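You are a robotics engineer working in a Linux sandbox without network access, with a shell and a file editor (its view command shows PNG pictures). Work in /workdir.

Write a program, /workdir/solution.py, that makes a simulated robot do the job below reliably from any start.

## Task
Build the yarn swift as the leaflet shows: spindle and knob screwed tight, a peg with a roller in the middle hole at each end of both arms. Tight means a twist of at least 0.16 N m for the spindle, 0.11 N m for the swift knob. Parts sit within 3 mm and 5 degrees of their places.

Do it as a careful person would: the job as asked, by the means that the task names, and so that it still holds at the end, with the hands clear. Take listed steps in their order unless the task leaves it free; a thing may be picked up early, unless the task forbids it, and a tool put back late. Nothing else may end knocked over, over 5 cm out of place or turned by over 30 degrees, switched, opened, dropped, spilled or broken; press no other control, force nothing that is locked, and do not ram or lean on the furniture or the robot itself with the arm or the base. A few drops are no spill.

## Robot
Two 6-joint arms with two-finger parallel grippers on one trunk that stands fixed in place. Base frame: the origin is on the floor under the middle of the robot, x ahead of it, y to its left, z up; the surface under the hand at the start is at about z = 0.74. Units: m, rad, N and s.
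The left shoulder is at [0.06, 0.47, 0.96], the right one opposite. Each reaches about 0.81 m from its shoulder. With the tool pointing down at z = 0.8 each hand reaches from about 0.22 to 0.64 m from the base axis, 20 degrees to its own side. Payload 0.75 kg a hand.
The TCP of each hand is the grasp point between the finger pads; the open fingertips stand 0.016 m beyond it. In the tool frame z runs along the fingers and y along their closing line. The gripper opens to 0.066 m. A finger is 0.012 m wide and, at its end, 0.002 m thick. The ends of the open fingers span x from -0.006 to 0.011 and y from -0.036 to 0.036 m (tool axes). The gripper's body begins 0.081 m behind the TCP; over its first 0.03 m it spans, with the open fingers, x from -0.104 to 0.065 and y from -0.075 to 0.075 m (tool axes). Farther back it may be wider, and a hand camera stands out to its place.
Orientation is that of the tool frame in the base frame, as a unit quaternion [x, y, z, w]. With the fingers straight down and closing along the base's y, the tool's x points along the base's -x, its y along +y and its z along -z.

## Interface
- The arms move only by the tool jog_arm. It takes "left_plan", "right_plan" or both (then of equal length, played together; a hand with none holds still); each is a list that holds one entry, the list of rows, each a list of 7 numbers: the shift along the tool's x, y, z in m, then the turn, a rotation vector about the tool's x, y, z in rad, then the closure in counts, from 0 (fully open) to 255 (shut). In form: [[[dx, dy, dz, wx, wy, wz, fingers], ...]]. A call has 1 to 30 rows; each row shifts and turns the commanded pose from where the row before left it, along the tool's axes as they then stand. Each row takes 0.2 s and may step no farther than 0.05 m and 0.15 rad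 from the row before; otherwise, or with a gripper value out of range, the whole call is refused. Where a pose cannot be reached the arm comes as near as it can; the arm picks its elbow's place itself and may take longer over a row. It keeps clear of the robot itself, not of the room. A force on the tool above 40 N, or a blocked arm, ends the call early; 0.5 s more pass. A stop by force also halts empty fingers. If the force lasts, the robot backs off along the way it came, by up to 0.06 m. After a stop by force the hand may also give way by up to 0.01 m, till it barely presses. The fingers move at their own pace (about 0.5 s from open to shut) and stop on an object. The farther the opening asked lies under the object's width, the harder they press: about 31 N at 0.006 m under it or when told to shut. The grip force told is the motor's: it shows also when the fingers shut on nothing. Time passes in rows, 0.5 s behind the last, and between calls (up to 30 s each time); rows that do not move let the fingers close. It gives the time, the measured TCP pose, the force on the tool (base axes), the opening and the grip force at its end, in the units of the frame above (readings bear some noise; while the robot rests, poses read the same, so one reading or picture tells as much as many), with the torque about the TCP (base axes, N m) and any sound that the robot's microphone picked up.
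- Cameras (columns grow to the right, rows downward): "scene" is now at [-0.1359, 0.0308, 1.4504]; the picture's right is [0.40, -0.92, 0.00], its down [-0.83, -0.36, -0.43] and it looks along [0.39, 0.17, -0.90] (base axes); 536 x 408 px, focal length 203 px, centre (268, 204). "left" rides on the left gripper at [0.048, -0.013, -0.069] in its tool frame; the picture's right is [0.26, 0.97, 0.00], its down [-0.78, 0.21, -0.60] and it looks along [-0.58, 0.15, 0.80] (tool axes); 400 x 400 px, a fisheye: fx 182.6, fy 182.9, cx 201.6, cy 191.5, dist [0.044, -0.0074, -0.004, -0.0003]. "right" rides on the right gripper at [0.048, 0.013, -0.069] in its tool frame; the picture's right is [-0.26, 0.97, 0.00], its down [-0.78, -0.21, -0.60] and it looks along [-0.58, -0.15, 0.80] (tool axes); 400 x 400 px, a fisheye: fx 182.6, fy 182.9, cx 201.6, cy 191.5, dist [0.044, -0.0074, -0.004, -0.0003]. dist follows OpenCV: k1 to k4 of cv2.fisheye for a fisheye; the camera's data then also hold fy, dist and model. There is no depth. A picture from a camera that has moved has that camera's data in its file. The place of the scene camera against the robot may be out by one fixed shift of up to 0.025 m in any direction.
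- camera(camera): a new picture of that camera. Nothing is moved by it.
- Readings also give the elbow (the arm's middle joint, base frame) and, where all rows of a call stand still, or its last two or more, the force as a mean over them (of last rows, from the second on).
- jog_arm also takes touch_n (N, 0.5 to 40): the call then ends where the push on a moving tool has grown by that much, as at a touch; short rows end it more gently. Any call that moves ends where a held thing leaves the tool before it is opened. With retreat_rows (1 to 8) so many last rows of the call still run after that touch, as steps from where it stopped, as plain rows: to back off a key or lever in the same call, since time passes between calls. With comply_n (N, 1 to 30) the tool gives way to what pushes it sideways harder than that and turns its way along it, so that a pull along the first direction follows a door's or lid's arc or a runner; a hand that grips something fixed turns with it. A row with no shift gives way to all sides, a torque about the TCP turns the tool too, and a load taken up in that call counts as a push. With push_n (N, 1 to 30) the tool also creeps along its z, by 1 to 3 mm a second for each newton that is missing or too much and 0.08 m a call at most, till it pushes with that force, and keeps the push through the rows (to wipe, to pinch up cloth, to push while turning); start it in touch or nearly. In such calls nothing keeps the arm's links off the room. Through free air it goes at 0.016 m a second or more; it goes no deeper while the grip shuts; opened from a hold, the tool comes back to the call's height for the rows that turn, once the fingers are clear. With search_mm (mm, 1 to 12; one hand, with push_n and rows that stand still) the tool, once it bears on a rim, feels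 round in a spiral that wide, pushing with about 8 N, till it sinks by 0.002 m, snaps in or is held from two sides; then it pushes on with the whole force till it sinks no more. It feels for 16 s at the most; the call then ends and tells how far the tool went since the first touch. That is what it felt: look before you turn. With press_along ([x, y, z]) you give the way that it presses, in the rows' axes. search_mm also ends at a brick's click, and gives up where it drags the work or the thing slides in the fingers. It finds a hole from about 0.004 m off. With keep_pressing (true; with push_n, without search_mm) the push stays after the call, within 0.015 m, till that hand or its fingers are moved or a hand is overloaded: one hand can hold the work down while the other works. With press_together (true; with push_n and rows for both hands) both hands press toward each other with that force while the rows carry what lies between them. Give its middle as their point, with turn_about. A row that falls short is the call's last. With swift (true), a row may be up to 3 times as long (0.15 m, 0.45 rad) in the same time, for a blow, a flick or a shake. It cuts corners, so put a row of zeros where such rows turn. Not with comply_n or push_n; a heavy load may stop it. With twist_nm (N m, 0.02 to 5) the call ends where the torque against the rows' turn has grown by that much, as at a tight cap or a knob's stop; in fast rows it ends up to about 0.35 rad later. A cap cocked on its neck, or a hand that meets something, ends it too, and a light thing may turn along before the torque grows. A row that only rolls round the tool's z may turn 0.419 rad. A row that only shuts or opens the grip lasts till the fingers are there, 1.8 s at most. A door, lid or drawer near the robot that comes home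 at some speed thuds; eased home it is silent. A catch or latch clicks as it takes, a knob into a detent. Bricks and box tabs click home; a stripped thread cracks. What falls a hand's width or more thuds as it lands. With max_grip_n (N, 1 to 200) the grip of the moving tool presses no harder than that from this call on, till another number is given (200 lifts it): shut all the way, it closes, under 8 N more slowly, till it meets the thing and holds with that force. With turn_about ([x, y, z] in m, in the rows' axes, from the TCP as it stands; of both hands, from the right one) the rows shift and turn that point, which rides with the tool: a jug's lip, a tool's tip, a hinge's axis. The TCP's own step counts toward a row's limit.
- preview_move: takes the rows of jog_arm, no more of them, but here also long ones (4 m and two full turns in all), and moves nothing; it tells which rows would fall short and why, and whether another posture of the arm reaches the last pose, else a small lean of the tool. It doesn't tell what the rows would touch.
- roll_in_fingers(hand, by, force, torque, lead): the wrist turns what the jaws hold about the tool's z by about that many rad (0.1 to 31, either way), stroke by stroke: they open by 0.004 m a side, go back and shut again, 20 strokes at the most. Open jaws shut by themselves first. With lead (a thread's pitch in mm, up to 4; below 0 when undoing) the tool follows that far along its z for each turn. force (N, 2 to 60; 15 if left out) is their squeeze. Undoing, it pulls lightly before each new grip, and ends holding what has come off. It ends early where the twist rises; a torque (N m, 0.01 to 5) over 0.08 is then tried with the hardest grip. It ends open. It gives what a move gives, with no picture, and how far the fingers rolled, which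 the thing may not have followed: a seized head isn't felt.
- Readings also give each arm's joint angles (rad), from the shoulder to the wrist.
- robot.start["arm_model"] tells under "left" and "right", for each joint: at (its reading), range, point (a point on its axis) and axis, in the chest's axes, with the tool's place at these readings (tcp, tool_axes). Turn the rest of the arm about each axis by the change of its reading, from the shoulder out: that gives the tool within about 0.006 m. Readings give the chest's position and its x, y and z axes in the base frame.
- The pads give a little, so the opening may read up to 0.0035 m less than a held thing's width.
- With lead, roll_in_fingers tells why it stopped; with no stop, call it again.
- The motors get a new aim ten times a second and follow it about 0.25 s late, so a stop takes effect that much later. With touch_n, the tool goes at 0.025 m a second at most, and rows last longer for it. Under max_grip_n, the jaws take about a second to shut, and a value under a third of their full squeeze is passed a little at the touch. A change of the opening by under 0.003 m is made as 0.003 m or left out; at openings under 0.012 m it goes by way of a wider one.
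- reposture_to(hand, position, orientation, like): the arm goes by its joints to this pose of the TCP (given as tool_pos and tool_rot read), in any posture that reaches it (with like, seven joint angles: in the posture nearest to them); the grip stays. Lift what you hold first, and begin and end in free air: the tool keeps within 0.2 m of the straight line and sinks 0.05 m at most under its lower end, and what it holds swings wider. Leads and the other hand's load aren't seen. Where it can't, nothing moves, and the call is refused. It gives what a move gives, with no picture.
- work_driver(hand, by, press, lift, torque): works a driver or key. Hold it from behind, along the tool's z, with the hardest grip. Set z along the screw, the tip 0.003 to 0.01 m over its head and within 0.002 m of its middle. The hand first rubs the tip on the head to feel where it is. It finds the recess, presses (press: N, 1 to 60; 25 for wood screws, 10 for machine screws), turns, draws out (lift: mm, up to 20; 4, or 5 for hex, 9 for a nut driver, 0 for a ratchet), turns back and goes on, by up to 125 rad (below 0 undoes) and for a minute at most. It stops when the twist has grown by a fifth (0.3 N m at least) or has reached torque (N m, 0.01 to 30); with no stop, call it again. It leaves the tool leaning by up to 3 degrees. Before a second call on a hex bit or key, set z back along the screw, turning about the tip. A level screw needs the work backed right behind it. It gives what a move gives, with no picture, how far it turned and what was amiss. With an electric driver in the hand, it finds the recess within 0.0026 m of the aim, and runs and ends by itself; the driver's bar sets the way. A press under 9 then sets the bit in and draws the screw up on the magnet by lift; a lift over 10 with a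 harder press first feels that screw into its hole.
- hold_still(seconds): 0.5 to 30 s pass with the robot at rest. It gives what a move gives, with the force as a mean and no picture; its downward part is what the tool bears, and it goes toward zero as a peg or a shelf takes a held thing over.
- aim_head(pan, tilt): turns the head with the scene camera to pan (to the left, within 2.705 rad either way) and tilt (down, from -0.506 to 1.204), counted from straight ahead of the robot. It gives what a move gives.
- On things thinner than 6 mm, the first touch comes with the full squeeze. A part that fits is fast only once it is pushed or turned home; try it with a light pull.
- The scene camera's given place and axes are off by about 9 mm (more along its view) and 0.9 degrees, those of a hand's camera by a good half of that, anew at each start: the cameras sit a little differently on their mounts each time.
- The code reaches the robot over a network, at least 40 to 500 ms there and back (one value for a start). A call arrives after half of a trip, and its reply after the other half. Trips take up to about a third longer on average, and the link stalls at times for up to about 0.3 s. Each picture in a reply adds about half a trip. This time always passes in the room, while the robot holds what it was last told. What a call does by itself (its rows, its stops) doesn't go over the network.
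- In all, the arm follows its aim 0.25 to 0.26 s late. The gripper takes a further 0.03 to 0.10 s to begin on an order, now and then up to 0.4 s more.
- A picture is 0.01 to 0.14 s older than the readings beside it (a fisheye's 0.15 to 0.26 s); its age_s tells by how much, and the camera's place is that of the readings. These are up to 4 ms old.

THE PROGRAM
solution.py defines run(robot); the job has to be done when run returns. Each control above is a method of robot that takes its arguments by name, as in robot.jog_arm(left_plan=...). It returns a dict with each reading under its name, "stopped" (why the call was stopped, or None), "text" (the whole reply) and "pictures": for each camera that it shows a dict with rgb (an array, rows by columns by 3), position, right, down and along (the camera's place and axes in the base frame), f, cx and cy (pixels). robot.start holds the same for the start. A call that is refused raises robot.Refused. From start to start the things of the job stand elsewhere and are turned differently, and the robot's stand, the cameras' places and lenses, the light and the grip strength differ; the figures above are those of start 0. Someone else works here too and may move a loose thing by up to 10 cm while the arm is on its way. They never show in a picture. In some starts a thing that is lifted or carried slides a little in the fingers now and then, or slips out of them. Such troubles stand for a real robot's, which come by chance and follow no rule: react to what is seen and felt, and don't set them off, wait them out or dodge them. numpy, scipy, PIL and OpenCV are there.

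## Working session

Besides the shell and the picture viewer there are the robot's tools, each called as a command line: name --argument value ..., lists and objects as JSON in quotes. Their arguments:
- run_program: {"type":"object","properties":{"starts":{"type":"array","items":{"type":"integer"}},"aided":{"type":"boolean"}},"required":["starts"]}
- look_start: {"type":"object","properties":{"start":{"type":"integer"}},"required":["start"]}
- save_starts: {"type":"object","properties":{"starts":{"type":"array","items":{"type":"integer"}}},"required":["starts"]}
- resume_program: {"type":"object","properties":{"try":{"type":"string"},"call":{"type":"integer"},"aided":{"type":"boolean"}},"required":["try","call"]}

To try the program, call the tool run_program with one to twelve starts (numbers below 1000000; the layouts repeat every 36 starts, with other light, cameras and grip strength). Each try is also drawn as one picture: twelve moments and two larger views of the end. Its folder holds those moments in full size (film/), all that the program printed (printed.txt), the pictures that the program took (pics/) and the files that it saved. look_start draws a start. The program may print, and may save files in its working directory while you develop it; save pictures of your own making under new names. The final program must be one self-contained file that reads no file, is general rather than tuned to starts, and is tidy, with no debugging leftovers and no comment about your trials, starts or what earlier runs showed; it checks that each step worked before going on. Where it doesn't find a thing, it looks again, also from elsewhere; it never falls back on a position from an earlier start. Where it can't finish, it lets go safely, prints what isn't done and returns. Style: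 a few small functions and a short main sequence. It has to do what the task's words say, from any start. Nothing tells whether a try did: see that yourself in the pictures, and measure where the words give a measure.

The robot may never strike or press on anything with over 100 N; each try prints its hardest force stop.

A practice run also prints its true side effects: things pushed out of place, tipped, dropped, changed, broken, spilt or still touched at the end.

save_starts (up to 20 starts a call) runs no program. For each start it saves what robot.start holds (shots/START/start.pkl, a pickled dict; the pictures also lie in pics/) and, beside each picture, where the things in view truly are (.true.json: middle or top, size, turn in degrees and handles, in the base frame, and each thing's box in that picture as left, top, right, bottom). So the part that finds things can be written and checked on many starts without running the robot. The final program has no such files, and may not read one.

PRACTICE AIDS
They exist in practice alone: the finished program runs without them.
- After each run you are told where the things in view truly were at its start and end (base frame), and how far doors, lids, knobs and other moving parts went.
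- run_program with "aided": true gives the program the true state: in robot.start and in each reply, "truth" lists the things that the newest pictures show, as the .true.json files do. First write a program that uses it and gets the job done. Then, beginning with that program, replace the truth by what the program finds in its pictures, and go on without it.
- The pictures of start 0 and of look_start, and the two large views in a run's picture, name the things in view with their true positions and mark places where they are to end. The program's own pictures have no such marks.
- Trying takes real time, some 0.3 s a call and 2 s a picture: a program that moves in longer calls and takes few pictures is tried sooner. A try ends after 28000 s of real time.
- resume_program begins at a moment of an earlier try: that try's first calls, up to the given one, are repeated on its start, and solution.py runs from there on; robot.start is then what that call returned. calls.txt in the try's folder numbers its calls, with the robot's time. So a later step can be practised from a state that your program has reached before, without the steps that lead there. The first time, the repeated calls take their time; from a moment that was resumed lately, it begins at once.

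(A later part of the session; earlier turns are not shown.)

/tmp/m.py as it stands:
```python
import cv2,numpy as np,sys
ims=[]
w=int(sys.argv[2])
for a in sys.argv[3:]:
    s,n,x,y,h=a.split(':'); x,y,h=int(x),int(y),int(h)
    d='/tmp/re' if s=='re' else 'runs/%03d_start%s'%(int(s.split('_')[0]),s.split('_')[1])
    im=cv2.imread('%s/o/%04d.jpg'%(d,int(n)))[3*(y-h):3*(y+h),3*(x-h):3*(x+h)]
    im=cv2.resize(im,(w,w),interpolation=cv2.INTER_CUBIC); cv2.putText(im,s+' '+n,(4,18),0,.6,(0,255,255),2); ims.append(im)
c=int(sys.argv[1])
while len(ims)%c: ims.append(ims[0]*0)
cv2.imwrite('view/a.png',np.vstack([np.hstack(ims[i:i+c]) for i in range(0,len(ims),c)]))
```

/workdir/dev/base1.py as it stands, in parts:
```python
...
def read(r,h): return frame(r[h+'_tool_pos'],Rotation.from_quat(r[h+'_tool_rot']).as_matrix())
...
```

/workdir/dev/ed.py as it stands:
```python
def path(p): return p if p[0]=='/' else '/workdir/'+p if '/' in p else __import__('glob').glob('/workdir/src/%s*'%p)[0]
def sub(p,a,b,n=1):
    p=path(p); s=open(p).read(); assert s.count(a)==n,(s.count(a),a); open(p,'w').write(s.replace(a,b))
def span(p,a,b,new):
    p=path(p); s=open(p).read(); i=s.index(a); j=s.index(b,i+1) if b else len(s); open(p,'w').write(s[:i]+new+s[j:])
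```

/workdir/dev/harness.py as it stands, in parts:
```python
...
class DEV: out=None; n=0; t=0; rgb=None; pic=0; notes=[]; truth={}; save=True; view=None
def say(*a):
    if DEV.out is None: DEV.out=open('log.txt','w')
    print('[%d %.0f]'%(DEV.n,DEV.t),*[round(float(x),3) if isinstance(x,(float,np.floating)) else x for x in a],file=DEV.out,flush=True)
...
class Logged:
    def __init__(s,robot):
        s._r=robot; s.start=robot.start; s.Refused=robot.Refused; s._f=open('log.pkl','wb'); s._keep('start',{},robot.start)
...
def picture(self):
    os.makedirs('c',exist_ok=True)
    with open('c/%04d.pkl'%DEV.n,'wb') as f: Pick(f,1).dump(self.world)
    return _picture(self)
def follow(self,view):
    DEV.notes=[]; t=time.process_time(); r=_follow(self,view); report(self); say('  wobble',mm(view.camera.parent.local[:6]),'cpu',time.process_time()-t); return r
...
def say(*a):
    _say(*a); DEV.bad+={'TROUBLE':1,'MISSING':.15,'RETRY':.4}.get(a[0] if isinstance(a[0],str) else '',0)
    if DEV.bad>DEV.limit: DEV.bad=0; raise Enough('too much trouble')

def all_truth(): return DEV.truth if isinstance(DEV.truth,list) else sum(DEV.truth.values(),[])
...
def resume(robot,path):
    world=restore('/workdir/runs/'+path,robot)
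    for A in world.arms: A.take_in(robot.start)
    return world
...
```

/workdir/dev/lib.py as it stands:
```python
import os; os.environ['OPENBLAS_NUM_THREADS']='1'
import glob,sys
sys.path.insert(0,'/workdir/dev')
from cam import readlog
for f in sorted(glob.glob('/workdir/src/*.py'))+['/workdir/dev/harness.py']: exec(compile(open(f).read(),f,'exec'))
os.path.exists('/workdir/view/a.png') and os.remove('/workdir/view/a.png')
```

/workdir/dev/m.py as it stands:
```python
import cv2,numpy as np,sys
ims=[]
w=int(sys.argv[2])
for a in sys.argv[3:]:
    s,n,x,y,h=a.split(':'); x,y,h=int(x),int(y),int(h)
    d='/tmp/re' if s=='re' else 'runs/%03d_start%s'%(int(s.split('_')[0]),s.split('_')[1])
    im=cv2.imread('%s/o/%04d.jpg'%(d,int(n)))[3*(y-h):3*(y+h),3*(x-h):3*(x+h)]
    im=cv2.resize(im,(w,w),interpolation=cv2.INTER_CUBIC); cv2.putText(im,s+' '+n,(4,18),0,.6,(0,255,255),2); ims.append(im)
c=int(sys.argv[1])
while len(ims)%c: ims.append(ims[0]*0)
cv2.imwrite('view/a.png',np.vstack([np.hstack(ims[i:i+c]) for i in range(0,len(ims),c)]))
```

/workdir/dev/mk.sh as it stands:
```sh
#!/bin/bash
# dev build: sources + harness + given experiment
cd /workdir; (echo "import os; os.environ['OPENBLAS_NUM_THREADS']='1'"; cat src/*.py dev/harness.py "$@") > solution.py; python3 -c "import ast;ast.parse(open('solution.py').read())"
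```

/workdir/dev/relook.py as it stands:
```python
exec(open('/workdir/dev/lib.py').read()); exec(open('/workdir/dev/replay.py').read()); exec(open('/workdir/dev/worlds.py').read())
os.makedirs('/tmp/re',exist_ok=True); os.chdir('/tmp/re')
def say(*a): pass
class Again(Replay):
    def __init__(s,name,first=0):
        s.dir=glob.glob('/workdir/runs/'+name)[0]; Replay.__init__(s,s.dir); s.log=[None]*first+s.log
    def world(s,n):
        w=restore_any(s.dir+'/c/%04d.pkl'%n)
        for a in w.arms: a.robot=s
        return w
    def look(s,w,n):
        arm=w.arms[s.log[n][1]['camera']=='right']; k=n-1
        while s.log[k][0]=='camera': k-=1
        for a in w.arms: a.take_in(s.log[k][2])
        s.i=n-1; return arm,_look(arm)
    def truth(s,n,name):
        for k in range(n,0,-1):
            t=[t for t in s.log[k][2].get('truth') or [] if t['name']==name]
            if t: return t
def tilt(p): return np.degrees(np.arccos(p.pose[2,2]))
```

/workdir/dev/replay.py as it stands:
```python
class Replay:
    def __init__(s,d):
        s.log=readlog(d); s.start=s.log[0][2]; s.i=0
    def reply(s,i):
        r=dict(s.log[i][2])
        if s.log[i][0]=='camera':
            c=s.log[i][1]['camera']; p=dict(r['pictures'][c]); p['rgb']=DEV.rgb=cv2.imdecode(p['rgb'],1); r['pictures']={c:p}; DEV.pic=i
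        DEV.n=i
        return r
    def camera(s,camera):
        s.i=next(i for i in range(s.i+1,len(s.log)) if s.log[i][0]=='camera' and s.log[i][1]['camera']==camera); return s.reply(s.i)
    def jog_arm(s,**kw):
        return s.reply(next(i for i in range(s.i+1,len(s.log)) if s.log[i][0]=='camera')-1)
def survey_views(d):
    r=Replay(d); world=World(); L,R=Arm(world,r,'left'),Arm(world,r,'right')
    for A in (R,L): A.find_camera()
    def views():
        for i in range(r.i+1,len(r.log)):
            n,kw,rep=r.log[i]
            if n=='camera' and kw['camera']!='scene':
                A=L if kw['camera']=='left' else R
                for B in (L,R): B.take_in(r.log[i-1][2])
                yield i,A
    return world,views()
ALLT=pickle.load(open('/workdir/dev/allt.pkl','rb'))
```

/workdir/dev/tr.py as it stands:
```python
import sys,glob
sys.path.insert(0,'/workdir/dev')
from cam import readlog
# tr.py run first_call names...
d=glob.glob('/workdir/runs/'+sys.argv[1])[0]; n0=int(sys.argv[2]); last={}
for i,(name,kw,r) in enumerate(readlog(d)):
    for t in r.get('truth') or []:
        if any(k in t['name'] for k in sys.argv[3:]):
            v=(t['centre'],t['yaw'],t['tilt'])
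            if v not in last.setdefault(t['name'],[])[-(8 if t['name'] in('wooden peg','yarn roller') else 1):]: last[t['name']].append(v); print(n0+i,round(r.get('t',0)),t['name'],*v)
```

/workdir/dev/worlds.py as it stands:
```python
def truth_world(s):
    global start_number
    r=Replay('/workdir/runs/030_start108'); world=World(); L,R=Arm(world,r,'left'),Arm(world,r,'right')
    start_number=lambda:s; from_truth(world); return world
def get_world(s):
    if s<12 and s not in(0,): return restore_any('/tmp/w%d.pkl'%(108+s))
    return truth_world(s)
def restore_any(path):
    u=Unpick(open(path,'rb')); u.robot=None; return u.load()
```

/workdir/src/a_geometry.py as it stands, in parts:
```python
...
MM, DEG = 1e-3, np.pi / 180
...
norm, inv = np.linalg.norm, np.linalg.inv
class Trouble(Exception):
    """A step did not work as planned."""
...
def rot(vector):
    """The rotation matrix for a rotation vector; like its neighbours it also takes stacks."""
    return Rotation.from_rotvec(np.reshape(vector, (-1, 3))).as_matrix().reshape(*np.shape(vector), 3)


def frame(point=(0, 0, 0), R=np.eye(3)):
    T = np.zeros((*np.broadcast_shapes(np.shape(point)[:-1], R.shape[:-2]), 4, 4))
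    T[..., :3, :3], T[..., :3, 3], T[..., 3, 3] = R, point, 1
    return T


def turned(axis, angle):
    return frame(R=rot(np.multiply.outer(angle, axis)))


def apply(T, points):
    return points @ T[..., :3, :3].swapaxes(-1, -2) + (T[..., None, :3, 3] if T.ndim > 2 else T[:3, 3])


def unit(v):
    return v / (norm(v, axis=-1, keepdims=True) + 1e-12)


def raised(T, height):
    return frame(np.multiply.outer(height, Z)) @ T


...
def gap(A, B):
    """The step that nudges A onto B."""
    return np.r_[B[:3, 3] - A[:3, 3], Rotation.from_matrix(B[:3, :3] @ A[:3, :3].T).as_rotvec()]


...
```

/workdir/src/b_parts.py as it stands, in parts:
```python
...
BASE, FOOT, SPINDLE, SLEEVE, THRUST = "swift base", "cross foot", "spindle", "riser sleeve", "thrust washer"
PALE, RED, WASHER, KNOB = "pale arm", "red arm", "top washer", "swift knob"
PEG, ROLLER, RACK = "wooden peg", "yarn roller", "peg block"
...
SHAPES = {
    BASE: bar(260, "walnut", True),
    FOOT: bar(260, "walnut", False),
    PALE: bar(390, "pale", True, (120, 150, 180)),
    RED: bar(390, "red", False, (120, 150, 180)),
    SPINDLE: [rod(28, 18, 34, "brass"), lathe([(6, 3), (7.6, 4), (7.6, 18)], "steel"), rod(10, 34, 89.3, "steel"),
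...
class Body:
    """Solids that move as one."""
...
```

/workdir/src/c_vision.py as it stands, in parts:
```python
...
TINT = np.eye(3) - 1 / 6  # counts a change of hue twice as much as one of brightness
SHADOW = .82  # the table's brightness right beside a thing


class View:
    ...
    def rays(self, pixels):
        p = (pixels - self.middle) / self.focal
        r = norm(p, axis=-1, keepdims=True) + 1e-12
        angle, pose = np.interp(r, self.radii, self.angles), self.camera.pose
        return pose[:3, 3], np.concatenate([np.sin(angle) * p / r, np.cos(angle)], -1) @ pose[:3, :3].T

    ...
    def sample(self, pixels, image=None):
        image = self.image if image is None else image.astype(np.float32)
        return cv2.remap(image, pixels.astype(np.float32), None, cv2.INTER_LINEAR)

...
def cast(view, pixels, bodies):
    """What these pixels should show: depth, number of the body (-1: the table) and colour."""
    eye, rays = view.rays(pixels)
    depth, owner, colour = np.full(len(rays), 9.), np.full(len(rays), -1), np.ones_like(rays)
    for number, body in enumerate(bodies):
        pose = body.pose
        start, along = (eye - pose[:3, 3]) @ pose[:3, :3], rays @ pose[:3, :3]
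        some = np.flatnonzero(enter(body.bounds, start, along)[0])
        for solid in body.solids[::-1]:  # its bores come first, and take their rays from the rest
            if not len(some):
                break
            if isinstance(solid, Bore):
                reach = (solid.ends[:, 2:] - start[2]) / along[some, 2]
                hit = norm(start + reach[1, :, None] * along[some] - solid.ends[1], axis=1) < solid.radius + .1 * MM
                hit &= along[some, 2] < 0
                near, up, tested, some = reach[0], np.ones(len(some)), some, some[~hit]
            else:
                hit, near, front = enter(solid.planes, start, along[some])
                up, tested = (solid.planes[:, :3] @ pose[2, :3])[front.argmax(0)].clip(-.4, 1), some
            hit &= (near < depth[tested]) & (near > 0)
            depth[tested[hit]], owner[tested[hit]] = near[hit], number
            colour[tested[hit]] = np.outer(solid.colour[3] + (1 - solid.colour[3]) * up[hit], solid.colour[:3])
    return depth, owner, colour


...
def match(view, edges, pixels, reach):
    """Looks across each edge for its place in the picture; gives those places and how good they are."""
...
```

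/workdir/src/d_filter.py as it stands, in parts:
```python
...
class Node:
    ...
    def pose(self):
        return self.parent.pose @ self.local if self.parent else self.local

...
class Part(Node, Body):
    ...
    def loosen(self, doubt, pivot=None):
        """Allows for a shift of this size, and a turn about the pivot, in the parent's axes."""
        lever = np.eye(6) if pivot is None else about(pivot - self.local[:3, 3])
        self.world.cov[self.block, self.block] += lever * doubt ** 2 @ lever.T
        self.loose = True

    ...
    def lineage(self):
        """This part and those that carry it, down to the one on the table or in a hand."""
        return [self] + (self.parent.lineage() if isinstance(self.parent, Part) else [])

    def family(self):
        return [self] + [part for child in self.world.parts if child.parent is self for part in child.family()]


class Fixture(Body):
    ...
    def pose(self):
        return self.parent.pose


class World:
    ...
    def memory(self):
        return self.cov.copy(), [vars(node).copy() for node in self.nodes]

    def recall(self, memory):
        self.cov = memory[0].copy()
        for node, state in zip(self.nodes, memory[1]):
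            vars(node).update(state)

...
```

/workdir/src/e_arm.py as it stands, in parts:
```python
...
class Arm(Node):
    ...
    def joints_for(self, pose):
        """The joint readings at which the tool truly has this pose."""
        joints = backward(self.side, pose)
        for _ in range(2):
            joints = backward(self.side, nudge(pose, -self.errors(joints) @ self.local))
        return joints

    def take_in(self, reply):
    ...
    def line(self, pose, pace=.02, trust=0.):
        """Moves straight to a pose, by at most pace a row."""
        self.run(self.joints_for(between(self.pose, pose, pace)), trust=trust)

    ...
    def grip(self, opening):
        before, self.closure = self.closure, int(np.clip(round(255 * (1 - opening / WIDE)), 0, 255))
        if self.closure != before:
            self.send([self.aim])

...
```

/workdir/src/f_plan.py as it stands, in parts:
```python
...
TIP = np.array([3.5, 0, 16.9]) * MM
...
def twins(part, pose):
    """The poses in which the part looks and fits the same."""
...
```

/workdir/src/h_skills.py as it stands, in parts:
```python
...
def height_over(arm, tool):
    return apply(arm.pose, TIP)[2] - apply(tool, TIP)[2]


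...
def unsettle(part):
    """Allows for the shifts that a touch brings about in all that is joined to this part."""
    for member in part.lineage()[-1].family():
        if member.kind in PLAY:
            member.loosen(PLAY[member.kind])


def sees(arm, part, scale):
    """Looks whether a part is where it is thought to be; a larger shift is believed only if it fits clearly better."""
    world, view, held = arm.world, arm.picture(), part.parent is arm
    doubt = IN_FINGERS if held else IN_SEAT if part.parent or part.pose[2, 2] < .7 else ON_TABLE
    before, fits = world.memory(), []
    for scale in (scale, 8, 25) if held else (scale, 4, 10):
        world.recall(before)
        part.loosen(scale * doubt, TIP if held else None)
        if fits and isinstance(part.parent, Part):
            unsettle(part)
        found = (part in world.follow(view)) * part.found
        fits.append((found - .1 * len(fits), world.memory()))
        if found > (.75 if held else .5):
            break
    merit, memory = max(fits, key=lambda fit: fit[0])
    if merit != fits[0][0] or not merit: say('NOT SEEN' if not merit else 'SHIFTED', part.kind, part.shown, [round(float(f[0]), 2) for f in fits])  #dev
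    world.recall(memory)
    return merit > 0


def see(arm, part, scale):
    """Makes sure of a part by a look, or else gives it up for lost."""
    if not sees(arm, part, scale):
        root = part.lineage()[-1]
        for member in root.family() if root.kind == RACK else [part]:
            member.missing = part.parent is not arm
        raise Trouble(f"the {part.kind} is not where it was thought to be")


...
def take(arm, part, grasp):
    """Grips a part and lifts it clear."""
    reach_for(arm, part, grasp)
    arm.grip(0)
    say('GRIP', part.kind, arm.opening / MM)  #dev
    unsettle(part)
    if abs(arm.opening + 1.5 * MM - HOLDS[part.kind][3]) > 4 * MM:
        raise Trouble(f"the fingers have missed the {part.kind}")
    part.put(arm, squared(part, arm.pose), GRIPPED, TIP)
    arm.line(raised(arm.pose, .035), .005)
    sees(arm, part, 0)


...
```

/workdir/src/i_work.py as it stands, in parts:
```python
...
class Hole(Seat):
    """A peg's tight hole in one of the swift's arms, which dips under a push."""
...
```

View /workdir/view/a.png

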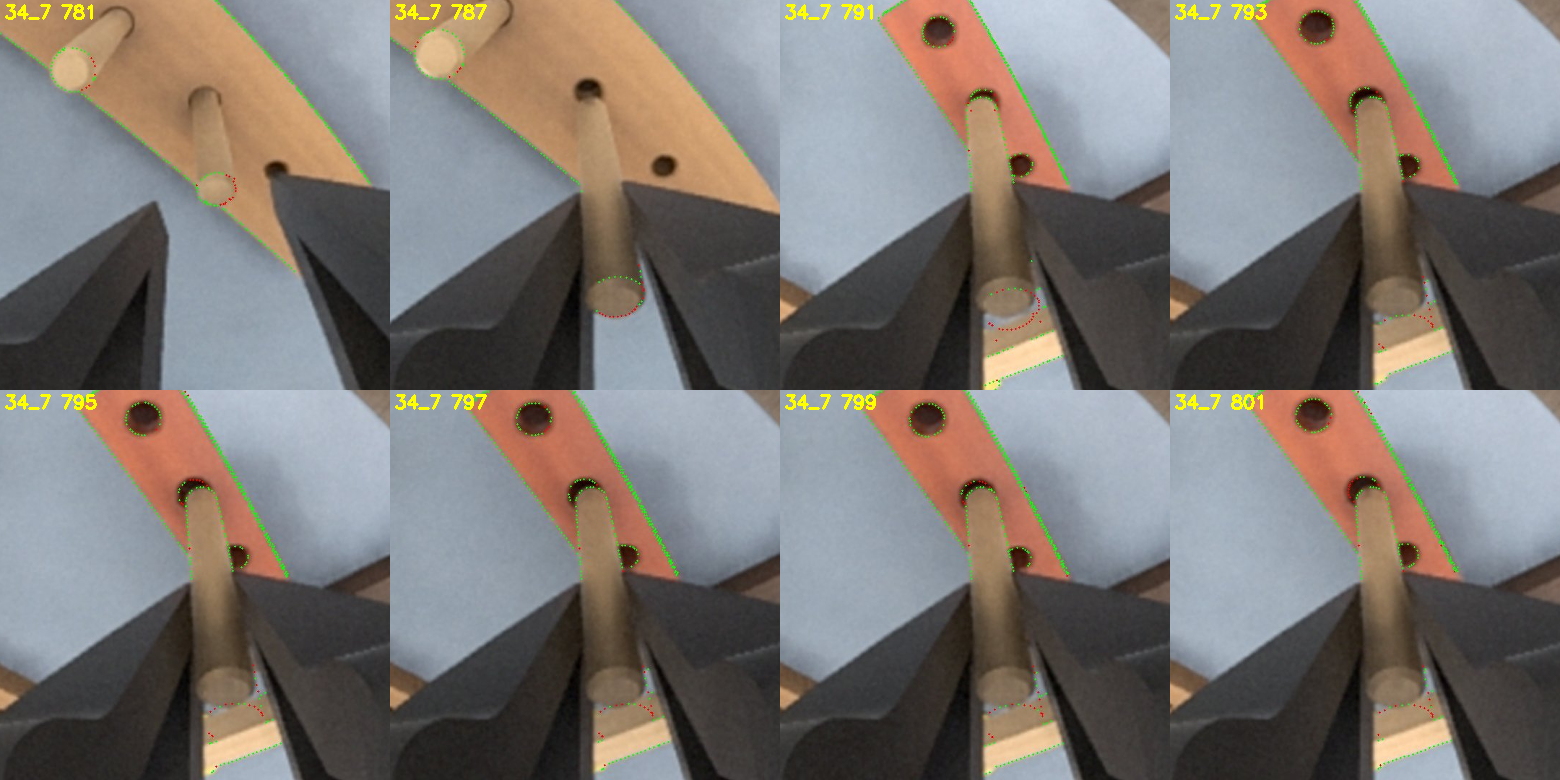

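```bash
cd /workdir && python3 dev/tr.py 034_start7 694 peg | awk '$1>=775 && $1<=806' | grep -v "0.06[0-9]," | head -20; grep -e approach -e "LINE UP" runs/034_start7/log.txt | awk '{n=substr($1,2)+0} n>=788&&n<=803' | sed 's/  */ /g'
```

```text
785 1453 wooden peg [0.533, -0.119, 0.787] -109.0 0
785 1453 wooden peg [0.518, -0.161, 0.786] -109.0 0
785 1453 wooden peg [0.503, -0.203, 0.786] -109.0 0
786 1456 wooden peg [0.532, -0.119, 0.82] -109.0 0
786 1456 wooden peg [0.517, -0.162, 0.786] -109.0 0
786 1456 wooden peg [0.502, -0.205, 0.786] -109.0 0
788 1460 wooden peg [0.318, 0.012, 0.902] -106.0 2
789 0 peg block [0.531, -0.12, 0.751] -109.0 0
790 1463 wooden peg [0.317, 0.015, 0.875] -108.0 2
792 1466 wooden peg [0.317, 0.018, 0.866] -108.0 3
794 1470 wooden peg [0.317, 0.017, 0.864] -108.0 3
795 0 wooden peg [0.318, 0.017, 0.864] -108.0 4
795 0 wooden peg [0.517, -0.162, 0.786] -109.0 0
795 0 wooden peg [0.502, -0.205, 0.786] -109.0 0
796 1473 wooden peg [0.318, 0.016, 0.865] -108.0 4
798 1477 wooden peg [0.319, 0.016, 0.863] -107.0 4
799 0 wooden peg [0.319, 0.015, 0.862] -107.0 4
800 1480 wooden peg [0.32, 0.016, 0.863] -107.0 4
802 1484 wooden peg [0.32, 0.015, 0.863] -106.0 4
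803 1485 wooden peg [0.321, 0.015, 0.857] -107.0 4
[789 1460] LINE UP [-1.7 -1.7 55.2] [-0.3 0.5 2.4]
[790 1463] approach [ 1. -0.2 0.9 -0.2 0. 0.1]
[791 1463] LINE UP [-3.7 0.3 30.9] [-1.7 2.7 0.3]
[792 1466] approach [-0.8 1.1 1.8 0.2 -0. -0.1]
[793 1466] LINE UP [ 0.3 1.3 22.1] [ 0.2 0.2 -0. ]
[794 1470] approach [-0.1 0.2 0.1 0.2 0.1 0. ]
[795 1470] LINE UP [ 0.5 2. 21. ] [ 0.1 0.2 -0.4]
[796 1473] approach [-0.5 0.5 1.7 0.4 -0.1 -0.1]
[797 1473] LINE UP [ 0.2 1.9 21.9] [ 0.4 0.1 -0.6]
[798 1477] approach [-0.8 0.5 0.4 0.2 -0.1 0.1]
[799 1477] LINE UP [-0.4 1.3 20.8] [ 0.1 0.2 -0.2]
[800 1480] approach [-0.4 0.3 0.9 0.1 -0. 0.2]
[801 1480] LINE UP [ 1.2 1.5 21.3] [ 0.3 -0.1 -0.2]
[802 1484] approach [-0.1 0.1 0.7 0.1 -0.2 0.2]
```

```bash
cd /workdir && cat > /tmp/sh.py <<'E'
exec(open('/workdir/dev/relook.py').read()); DEV.save=False
import re,collections
R=collections.defaultdict(list)
for name in ('032_start0','032_start1','032_start7','032_start9'):
    r=Again(name); L=[(int(l.split()[0][1:]),l.split()[2]) for l in open(r.dir+'/log.txt') if re.match(r'\[\d+ \d+\] (LINE|sink)',l)]
    for (n,a),(m,b) in zip(L,L[1:]):
        if a!='LINE' or b!='sink': continue
        w=r.world(n-1); arm,_=r.look(w,n); p=arm.load; v=arm.view
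        px=np.mgrid[100:320:2,20:280:2].reshape(2,-1).T; d,o,c=cast(v,px,[p,*v.screens]); eye,rays=v.rays(px); s=v.sample(px[None])[0]
        P=apply(inv(arm.pose),eye+d[:,None]*rays); k=o==0
        top=norm(c,axis=1)>.93*norm(p.solids[0].colour[:3])
        for dist,ratio,t in zip(norm(P[k],axis=1),norm(s[k],axis=1)/norm(c[k],axis=1),top[k]): R[p.kind,t,min(int(dist/.012),8)].append(ratio)
for kind in SHAPES:
  for t in(True,False): print('%-14s'%kind,'top ' if t else 'side',' '.join('%.2f'%np.median(R[kind,t,i]) if len(R[kind,t,i])>60 else '  - ' for i in range(9)))
E
python3 /tmp/sh.py
```

```text
swift base     top  0.59 0.60 0.73 0.83 0.91 0.97 1.04 1.21   - 
swift base     side   -  0.81 1.09 1.16 1.05   -    -    -    - 
cross foot     top  0.74 0.77 0.92 1.13 1.35 1.16 1.09 1.09   - 
cross foot     side   -    -  1.92 1.41   -    -    -    -    - 
pale arm       top  0.68 0.70 0.82 0.85 1.00 1.04 1.08 1.21 1.26
pale arm       side   -  0.99 1.24 1.58 0.97   -    -    -  1.62
red arm        top  0.69 0.70 0.82 0.90 0.97 1.00 1.02 1.07 1.21
red arm        side   -    -  1.79 1.71   -    -    -    -  1.26
spindle        top  0.69 0.87 1.02 1.12 1.01 0.88 0.77   -    - 
spindle        side 0.73 0.83 0.82 0.89 0.89 1.30   -    -    - 
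riser sleeve   top  0.63 0.59   -    -    -    -    -    -    - 
riser sleeve   side   -  1.28 0.95   -    -    -    -    -    - 
thrust washer  top  0.80 0.80 0.89   -    -    -    -    -    - 
thrust washer  side   -  1.25 1.22   -    -    -    -    -    - 
top washer     top    -  0.66   -    -    -    -    -    -    - 
top washer     side   -  1.43 1.39   -    -    -    -    -    - 
swift knob     top  0.66 0.78   -    -    -    -    -    -    - 
swift knob     side 0.57 0.67 1.22   -    -    -    -    -    - 
wooden peg     top    -  0.57   -    -    -    -    -    -    - 
wooden peg     side 0.41 0.61 1.00 1.01 1.00 0.92   -    -    - 
yarn roller    top  0.67 0.66   -    -  0.78   -    -    -    - 
yarn roller    side   -  0.93 1.14 1.16 0.81 0.78   -    -    - 
peg block      top    -    -    -    -    -    -    -    -    - 
peg block      side   -    -    -    -    -    -    -    -    - 
```

```bash
cd /workdir && python3 - <<'E'
import sys; sys.path.insert(0,'/workdir/dev')
from ed import *
sub('c_','''    depth, owner, colour = np.full(len(rays), 9.), np.full(len(rays), -1), np.ones_like(rays)
''','''    depth, owner, colour = np.full(len(rays), 9.), np.full(len(rays), -1), np.ones_like(rays)
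    shade = np.ones(len(rays))
''')
sub('c_','''            depth[tested[hit]], owner[tested[hit]] = near[hit], number
            colour[tested[hit]] = np.outer(solid.colour[3] + (1 - solid.colour[3]) * up[hit], solid.colour[:3])
    return depth, owner, colour''','''            depth[tested[hit]], owner[tested[hit]], colour[tested[hit]] = near[hit], number, solid.colour[:3]
            shade[tested[hit]] = solid.colour[3] + (1 - solid.colour[3]) * up[hit]
    from_hand = norm(eye + depth[:, None] * rays - view.camera.parent.pose[:3, 3], axis=1)
    shade += (HAND_SHADOW - shade) * np.interp(from_hand, (.018, .06), (.9, 0))
    return depth, owner, colour * shade[:, None]''')
sub('c_','''beside a thing
''','''beside a thing
HAND_SHADOW = .62  # the shade of any face between the fingers
''')
E
(SAVE=1 python3 dev/bias2.py 032_start0 032_start1 > /tmp/b1.txt &  SAVE=1 python3 dev/bias2.py 032_start7 032_start9 > /tmp/b2.txt; wait); sort /tmp/b1.txt /tmp/b2.txt;  python3 dev/m.py 3 400 re:695:200:150:75 re:762:200:150:75 re:1159:200:150:75 re:961:200:180:75 re:441:200:150:55 re:329:200:160:60
```

```text
cross foot     2 mean [ 0.01  1.26 -0.58 -1.39  0.8 ] sd [0.45 0.29 0.56 0.5  0.02]
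cross foot     3 mean [ 0.74  0.1  -1.24 -0.07  0.95] sd [0.24 0.74 0.69 0.54 0.  ]
pale arm       2 mean [ 0.04 -0.23  0.47 -0.33  0.82] sd [0.28 0.07 0.24 0.73 0.  ]
pale arm       2 mean [ 0.61 -0.26  0.48  0.3   0.77] sd [0.63 0.09 0.01 0.04 0.06]
red arm        2 mean [ 0.02 -0.25  0.93 -0.37  0.88] sd [0.47 0.   0.92 0.38 0.03]
red arm        2 mean [ 0.54  0.09 -0.24 -0.38  0.83] sd [0.23 0.11 0.48 0.43 0.08]
riser sleeve   2 mean [-0.69  0.31 -0.27 -0.17  0.75] sd [0.56 0.3  0.4  1.24 0.13]
riser sleeve   2 mean [-0.9   0.2  -0.92 -1.15  0.95] sd [0.24 0.14 0.02 0.65 0.02]
spindle        2 mean [ 0.43  0.06  1.64 -0.22  0.8 ] sd [1.07 0.28 0.41 0.53 0.01]
spindle        2 mean [-0.15  0.35  2.63 -0.02  0.65] sd [0.98 0.27 0.77 0.22 0.01]
swift knob     2 mean [ 0.41 -0.07 -0.8   0.35  0.87] sd [0.01 0.76 0.45 0.09 0.09]
thrust washer  2 mean [ 0.22  0.89  0.3  -0.05  0.93] sd [0.52 0.28 0.02 0.56 0.05]
thrust washer  2 mean [-0.69  0.26  1.38 -0.52  0.91] sd [0.51 0.01 0.08 0.04 0.05]
top washer     2 mean [-0.07  0.87 -1.28 -0.33  0.63] sd [0.21 0.06 0.25 0.35 0.07]
top washer     2 mean [-0.71  0.78 -0.34 -0.69  0.77] sd [0.77 0.45 0.22 0.19 0.02]
wooden peg     6 mean [-0.67 -0.07 -0.24 -0.18  0.89] sd [0.77 0.62 1.43 0.37 0.08]
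wooden peg     8 mean [ 0.16 -2.   -1.19 -1.18  0.81] sd [1.55 4.64 3.35 2.21 0.12]
yarn roller    1 mean [ 1.72  2.52  2.86 -0.03  0.72] sd [0. 0. 0. 0. 0.]
yarn roller    1 mean [0.47 0.46 1.11 0.5  0.82] sd [0. 0. 0. 0. 0.]
```

View /workdir/view/a.png

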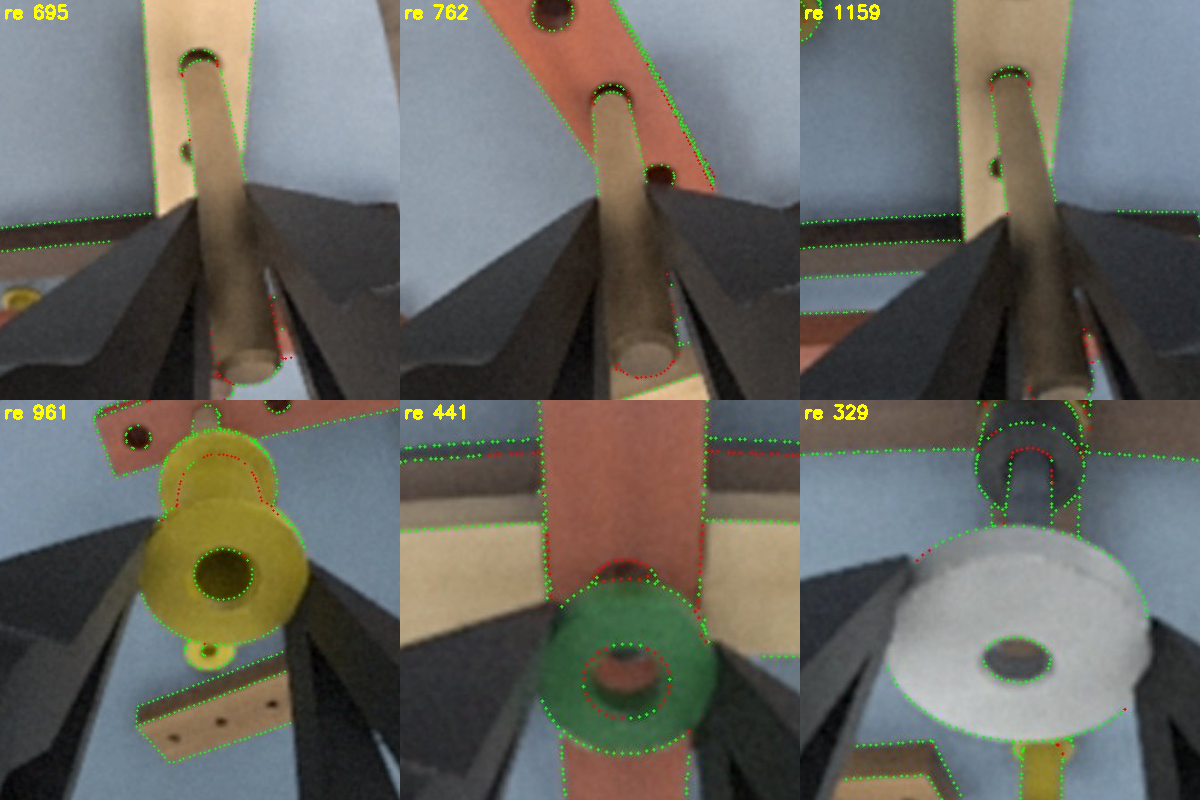

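```bash
cd /workdir && python3 dev/tr.py 034_start7 694 peg roller | awk '$1>=1311' ; python3 - <<'E'
import sys; sys.path.insert(0,'/workdir/dev')
from ed import *
span('h_','    for scale in (scale, 8, 25) if held','    merit, memory = max','''    for scale, belief in zip((scale, 8, 25) if held else (scale, 4, 10), (1, .72, .65)):
        world.recall(before)
        part.loosen(scale * doubt, TIP if held else None)
        if fits and isinstance(part.parent, Part):
            unsettle(part)
        found = (part in world.follow(view)) * part.found
        fits.append((found * belief, world.memory()))
        if found > (.65 if held else .5):
            break
''')
sub('h_','''    world.recall(memory)
    return merit > 0


def see(arm, part, scale):
    """Makes sure of a part by a look, or else gives it up for lost."""
    if not sees(arm, part, scale):
        root = part.lineage()[-1]
        for member in root.family() if root.kind == RACK else [part]:
            member.missing = part.parent is not arm
        raise Trouble(f"the {part.kind} is not where it was thought to be")
''','''    world.recall(memory if merit > .35 else fits[0][1])
    return merit > .35


def lose(part):
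    """Gives a part up for lost, and with it the block that it stood in."""
    root = part.lineage()[-1]
    for member in root.family() if root.kind == RACK else [part]:
        member.missing = root.parent is None
    raise Trouble(f"the {part.kind} is not where it was thought to be")


def see(arm, part, scale):
    if not sees(arm, part, scale):
        lose(part)
''')
sub('h_',"if merit != fits[0][0] or not merit: say('NOT SEEN' if not merit","if merit != fits[0][0] or merit < .35: say('NOT SEEN' if merit < .35")
sub('h_','''        raise Trouble(f"the fingers have missed the {part.kind}")''','''        lose(part)''')
E
cat > /tmp/x.py <<'E'
def peg_truth(arm,label,seat):
    T=all_truth(); b=[t for t in T if t['name']==BASE][0]; pale=[t for t in T if t['name']==PALE][0]; red=[t for t in T if t['name']==RED][0]
    ds=[rot(Z*(pale['yaw']+90*i)*DEG)[:,0] for i in range(4)]; d=min(ds,key=lambda d:norm(b['centre']+.15*d-seat.pose[:3,3]))
    p=min([t for t in T if t['name']==PEG],key=lambda t:norm(t['centre']-(b['centre']+.15*d+.1*Z)))
    v=np.subtract(p['centre'],b['centre'])/MM; M=np.c_[d,np.cross(Z,d),Z]
    say(label,'peg %3.0f %2.0f %3.0f t%d/%d/%d'%(v@d-150,v@np.cross(Z,d),v[2]-100.5,p['tilt'],pale['tilt'],red['tilt']),'f',arm.force@M)
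def run(robot):
    robot=Logged(robot); world=resume(robot,'032_start7/c/0694.pkl'); arm=world.arms[1]; peg=arm.load; seat=Hole(peg.seat.parent,peg.seat.local[0,3]/MM)
    for p in world.parts: p.handled=False; Body.__init__(p,SHAPES[p.kind])
    robot.camera(camera='scene'); world.follow(arm.picture())
    twin=min(twins(peg,seat.pose),key=lambda t:norm(gap(t,peg.pose)[3:])); tool=twin@inv(peg.local)
    hub=apply(seat.parent.pose,.01*Z); axis=unit(np.cross(Z,seat.pose[:3,3]-hub)); foot=apply(seat.pose,.01*Z)
    def dipped(degrees,height,wig=np.eye(4)): return frame(hub)@turned(axis,degrees*DEG)@frame(foot-hub)@wig@frame(-foot)@raised(tool,height)
    arm.line(raised(tool,.011),.003); peg_truth(arm,'in',seat)
    proud=height_over(arm,tool)
    arm.run(arm.joints_for(dipped(np.linspace(1,4.5,6),proud)))
    for push,amp in PLAN:
        dip=5+.15*push; a=np.arange(1,13)*np.pi/4; wig=frame(R=rot(np.c_[np.cos(a),np.sin(a),0*a]*amp*DEG*np.sin(a/3)[:,None]))
        arm.run(arm.joints_for(dipped(dip,height_over(arm,dipped(dip,0)),wig)),push)
        proud=height_over(arm,dipped(dip,0)); peg_truth(arm,'push %.1f %.1f'%(push,proud/MM),seat)
        if proud<-.004: break
    arm.run(arm.joints_for(dipped(np.linspace(dip-1,.5,6),proud))); peg_truth(arm,'back',seat)
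    arm.grip(.022); arm.take_in(robot.hold_still(seconds=1)); peg_truth(arm,'OPEN',seat)
PLAN=[(2,0),(3.5,3),(5,3),(6.5,3),(8,3),(9.5,3),(11,2),(12.5,1),(14,1)]
E
dev/mk.sh /tmp/x.py
```

```text
(no output)
```

resume_program --try "032_start7" --call 694 --aided true

```text
start 7: the program ran to its end; ended at 1324 s after 13 calls; force stops 0; side effects: none; picture: runs/035_start7/film.png
truly, at the start (base frame, m): swift base middle [0.579, 0.231, 0.75], turned -177.0 degrees; cross foot middle [0.561, 0.431, 0.75], turned -166.0 degrees; riser sleeve middle [0.294, -0.087, 0.75], turned 81.0 degrees; thrust washer middle [0.396, -0.009, 0.744], turned 87.0 degrees; pale arm middle [0.601, 0.584, 0.75], turned -5.0 degrees; red arm middle [0.543, 0.684, 0.75], turned -5.0 degrees; top washer middle [0.462, 0.03, 0.744], turned -128.0 degrees; wooden peg middle [0.549, -0.075, 0.786], turned -109.0 degrees; yarn roller middle [0.536, 0.133, 0.765], turned -127.0 degrees; wooden peg middle [0.533, -0.117, 0.786], turned -109.0 degrees; yarn roller middle [0.571, 0.05, 0.765], turned -63.0 degrees; wooden peg middle [0.518, -0.16, 0.786], turned -109.0 degrees; yarn roller middle [0.433, -0.096, 0.765], turned -88.0 degrees; wooden peg middle [0.503, -0.202, 0.786], turned -109.0 degrees; yarn roller middle [0.355, -0.106, 0.765], turned -64.0 degrees; spindle middle [0.564, -0.033, 0.796], turned -109.0 degrees
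truly, at the end (base frame, m): swift base middle [0.399, 0.142, 0.75], turned -121.0 degrees; cross foot middle [0.4, 0.142, 0.75], turned 150.0 degrees; pale arm middle [0.4, 0.142, 0.814], turned -122.0 degrees; red arm middle [0.4, 0.142, 0.814], turned 148.0 degrees; top washer middle [0.4, 0.143, 0.828], turned 103.0 degrees; wooden peg middle [0.319, 0.015, 0.851], turned -75.0 degrees; yarn roller middle [0.536, 0.133, 0.765], turned -127.0 degrees; wooden peg middle [0.534, -0.118, 0.786], turned -109.0 degrees; yarn roller middle [0.425, 0.461, 0.765], turned 23.0 degrees; yarn roller middle [0.433, -0.096, 0.765], turned -88.0 degrees; yarn roller middle [0.355, -0.106, 0.765], turned -64.0 degrees; spindle middle [0.399, 0.142, 0.794], turned -46.0 degrees; swift knob middle [0.399, 0.142, 0.844], turned 123.0 degrees; peg block middle [0.534, -0.118, 0.751], turned -109.0 degrees
```

```bash
cd /workdir; grep " peg " runs/035_start7/log.txt | grep -v SEEN | cut -c1-100;  W=130 dev/l 34 7 1140 1176 | grep -v CHECK; W=130 dev/l 34 7 1214 1253 | grep -v CHECK
```

```text
[697 1296] in peg   1 -0  10 t1/1/1 f [-0.7 -0.7  2.1]
[699 1302] push 2.0 13.4 peg   4 -2  -1 t5/5/4 f [-4.7 -0.   4.6]
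[700 1305] push 3.5 10.3 peg   6 -0  -4 t8/5/5 f [-2.4 -0.3  7.2]
[701 1308] push 5.0 7.5 peg   5 -1  -8 t8/6/6 f [-2.2  0.3  8.6]
[702 1312] push 6.5 3.1 peg   6 -2 -12 t8/6/6 f [-1.4 -0.5 10.6]
[703 1315] push 8.0 -1.6 peg   4 -1 -17 t9/7/6 f [-0.3 -0.4 12.8]
[704 1318] push 9.5 -5.0 peg   4  1 -17 t9/7/6 f [-2.  -0.7 12.5]
[705 1320] back peg   1 -1  -2 t2/1/1 f [ 3.7 -0.9 -0.4]
[707 1324] OPEN peg   0 -1   0 t2/0/0 f [4.5 0.9 0.1]
[1146 2109] LINE UP [-6.2 -0.8 105.3] [-0.9 -0.4 -0.2]
[1148 2112] LINE UP [-2.6 -0.1 80.9] [-0. -0.2 -0.1]
[1150 2116] LINE UP [0.2 -2. 72.5] [-0. -0.1 0.8]
[1152 2119] LINE UP [0.8 -2.9 73.5] [0.1 -0.1 0.7]
[1154 2123] LINE UP [0.5 -2.6 73. ] [0.3 -0. 1.1]
[1156 2126] LINE UP [-0.4 -0.3 73.1] [-0.2 0.3 0.3]
[1157 2129] sink 0 69.922 [0.9 -0.1 0. 0.3 -0.2 0.1] [2.5 4.7 0.8]
[1158 2131] sink 0 64.373 [1.4 -0.1 0. 0.3 -0.4 0.1] [1.6 1.3 0.3]
[1159 2133] sink 0 59.587 [0.7 0.3 0. 0.6 -0.2 0.1] [-1.5 -3.2 3.3]
[1160 2134] sink 0 57.558 [1.4 2.1 0. 1.1 -0.4 0. ] [1.8 1.5 8.7]
[1161 2140] sink 1 56.153 [-0.1 0.6 0. -0.1 0. 0.2] [0.3 2.8 6.6]
[1162 2146] sink 2 54.953 [-0.4 0.6 0. -0.1 0.2 -0.1] [-1.6 -1.9 5.4]
[1162 2146] RETRY yarn roller
[1169 2155] LINE UP [-5.3 -8.7 83.1] [-2.6 4. 2. ]
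[1171 2158] LINE UP [0.3 1. 82.5] [0.5 0.1 -0.1]
[1173 2162] LINE UP [0.2 -0.5 71.7] [-0.2 -0.3 0.2]
[1174 2165] sink 0 62.929 [-0.4 -0.1 0. -0.1 -0.4 0.2] [0.9 1.4 1.2]
[1175 2166] sink 0 54.173 [-0.2 0.5 0. -0.1 -0.2 0.4] [-0.2 0.9 1.5]
[1176 2168] sink 0 45.667 [-0.2 0.9 0. -0.2 -0.2 0.5] [0.8 0.7 0.9]
[1216 2245] SHIFTED yarn roller 202.922 [0.59, 0.59, 0.5]
[1216 2245] LINE UP [-8.6 -3.8 97. ] [0.9 -1.6 -0.7]
[1218 2249] LINE UP [-4.5 1.6 79.3] [-0.3 -0.2 -0.2]
[1220 2252] LINE UP [-4.4 1. 65.8] [-1.3 0.6 -0.1]
[1222 2256] LINE UP [-2.7 -0.1 69.2] [-0.5 0.2 0.1]
[1224 2260] LINE UP [-1.9 -1.6 69.9] [-0.3 0.3 0.3]
[1226 2263] LINE UP [-1.5 -3.6 70.6] [-0.2 0.1 0.7]
[1228 2267] LINE UP [-0.9 -0.9 71.3] [-0.6 -0.1 1.5]
[1230 2272] sink 0 64.049 [0.3 -0. 0.1 0.2 -0. -0.1] [4.2 8.2 1. ]
[1231 2274] sink 0 60.182 [0.5 -0.1 0.1 0.4 -0.2 0.1] [2.9 7. 3.4]
[1232 2276] sink 0 57.598 [1. 0.4 0.1 0.7 -0.4 0. ] [-0.5 -1.8 5.4]
[1233 2281] sink 1 55.711 [-0.1 0.2 0. -0.4 0.4 0.1] [-1.8 -3. 3.8]
[1234 2287] sink 2 54.706 [0.9 -0.1 0. -0.3 0.3 0.1] [-2.9 -5.9 3.1]
[1234 2287] RETRY yarn roller
[1241 2296] LINE UP [-4.6 -16.5 94.4] [-5. 4.3 5.7]
[1243 2300] LINE UP [1.1 -0.3 82.3] [0. 0.2 0.2]
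[1245 2304] LINE UP [-1.3 0.3 70.3] [-0.4 0.2 0.1]
[1247 2308] LINE UP [1.4 0.5 74.6] [0.5 -0.4 0. ]
[1249 2311] LINE UP [0.4 0.1 74. ] [0.2 0.2 -0.2]
[1250 2314] sink 0 66.741 [1.7 -0. 0. 0.2 -0.1 -0.1] [1.2 1.8 1.8]
[1251 2316] sink 0 58.31 [1.7 -0.4 0. 0. -0.5 0. ] [1.4 1.5 1.5]
[1252 2318] sink 0 49.659 [-0.5 0.8 0. 0.2 0.1 -0. ] [0.1 1.9 2. ]
[1253 2319] sink 0 41.734 [0.8 0.5 0. 0.4 -0.3 -0. ] [0.1 0.4 1.8]
```

```bash
cd /workdir && grep -e approach -e route runs/034_start7/log.txt | awk '{n=substr($1,2)+0} n>=1120&&n<=1250' | sed 's/  */ /g' | cut -c1-80; cat > /tmp/j.py <<'E'
exec(open('/workdir/dev/relook.py').read())
r=Again('034_start7',694); np.set_printoptions(precision=2)
for n in (793,915,1100,1146,1150,1216,1220,1300):
    w=r.world(n-1 if os.path.exists(r.dir+'/c/%04d.pkl'%(n-1)) else n); a=[a for a in w.arms if a.load][0]; print(n,a.name,a.joints,a.sag)
E
python3 /tmp/j.py; python3 dev/m.py 4 390 34_7:1142:200:150:100 34_7:1144:200:150:100 34_7:1150:200:150:100 34_7:1156:200:150:100 34_7:1212:200:150:100 34_7:1214:200:150:100 34_7:1216:200:150:100 34_7:1228:200:150:100
```

```text
[1120 2060] approach [-1.5 0.4 -0.2 0.1 -0.1 0.1]
[1126 2073] route yarn roller 0.213 stop 0 right pitch -10.0
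[1131 2087] approach [2. 0.2 0.5 0.2 0.1 0.1]
[1132 2090] approach [-0. 0.1 0.7 -0.2 -0.2 0.1]
[1147 2112] approach [-0.3 -1.9 -0.2 -0.2 -0.1 -0.1]
[1149 2116] approach [-0. 0.4 -0.3 -0.1 -0.1 -0.1]
[1151 2119] approach [ 0.2 0.5 0.7 -0. 0. -0.3]
[1153 2123] approach [0.3 0.3 0. 0.3 0.1 0.1]
[1155 2126] approach [ 0. -0.1 -0.1 -0.1 0.4 0.1]
[1170 2158] approach [-0.5 0.1 1.6 0.5 0.2 -0.1]
[1172 2162] approach [ 0.3 -0. -1.1 -0.1 -0.3 0.1]
[1190 2196] approach [-0.5 -0.2 0.2 0.1 0. -0.2]
[1196 2209] route yarn roller 0.213 stop 0 right pitch -10.0
[1201 2223] approach [ 2.9 3.7 0.5 0.2 -0.2 0.5]
[1202 2226] approach [ 0.5 -0.5 0.1 -0. 0.1 -0.2]
[1217 2249] approach [-3.4 -2.5 -2. -0.3 -0.1 -0.2]
[1219 2252] approach [-1.6 -3.7 -7.6 -1.3 0.9 0.3]
[1221 2256] approach [-0.9 -1.4 -4. -0.5 0.3 0.2]
[1223 2260] approach [ 0.1 -1.4 -3.2 -0.5 0.4 0. ]
[1225 2263] approach [ 0.4 -1.4 -2.4 -0.2 0.1 -0.3]
[1227 2267] approach [-0.7 -0.2 -1.8 -0.6 0.1 0.3]
[1229 2270] approach [-0. 0.2 -0.9 -0. 0.1 0.1]
[1242 2300] approach [ 0.5 0.5 1.6 -0.1 0.1 0.1]
[1244 2304] approach [-0.8 -0.2 -2.7 -0.4 0.3 0.2]
[1246 2308] approach [-0.1 0.9 1.7 0.5 -0.5 -0.1]
[1248 2311] approach [ 0.4 0.3 1.4 0.3 0.1 -0.1]
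793 right [ 1.12  0.64  1.19 -0.15  1.12  0.44] [ 0.   -0.01 -0.01 -0.    0.   -0.  ]Traceback (most recent call last):
  File "/tmp/j.py", line 4, in <module>
    w=r.world(n-1 if os.path.exists(r.dir+'/c/%04d.pkl'%(n-1)) else n); a=[a for a in w.arms if a.load][0]; print(n,a.name,a.joints,a.sag)
  File "<string>", line 8, in world
  File "<string>", line 9, in restore_any
FileNotFoundError: [Errno 2] No such file or directory: '/workdir/runs/034_start7/c/0915.pkl'
```

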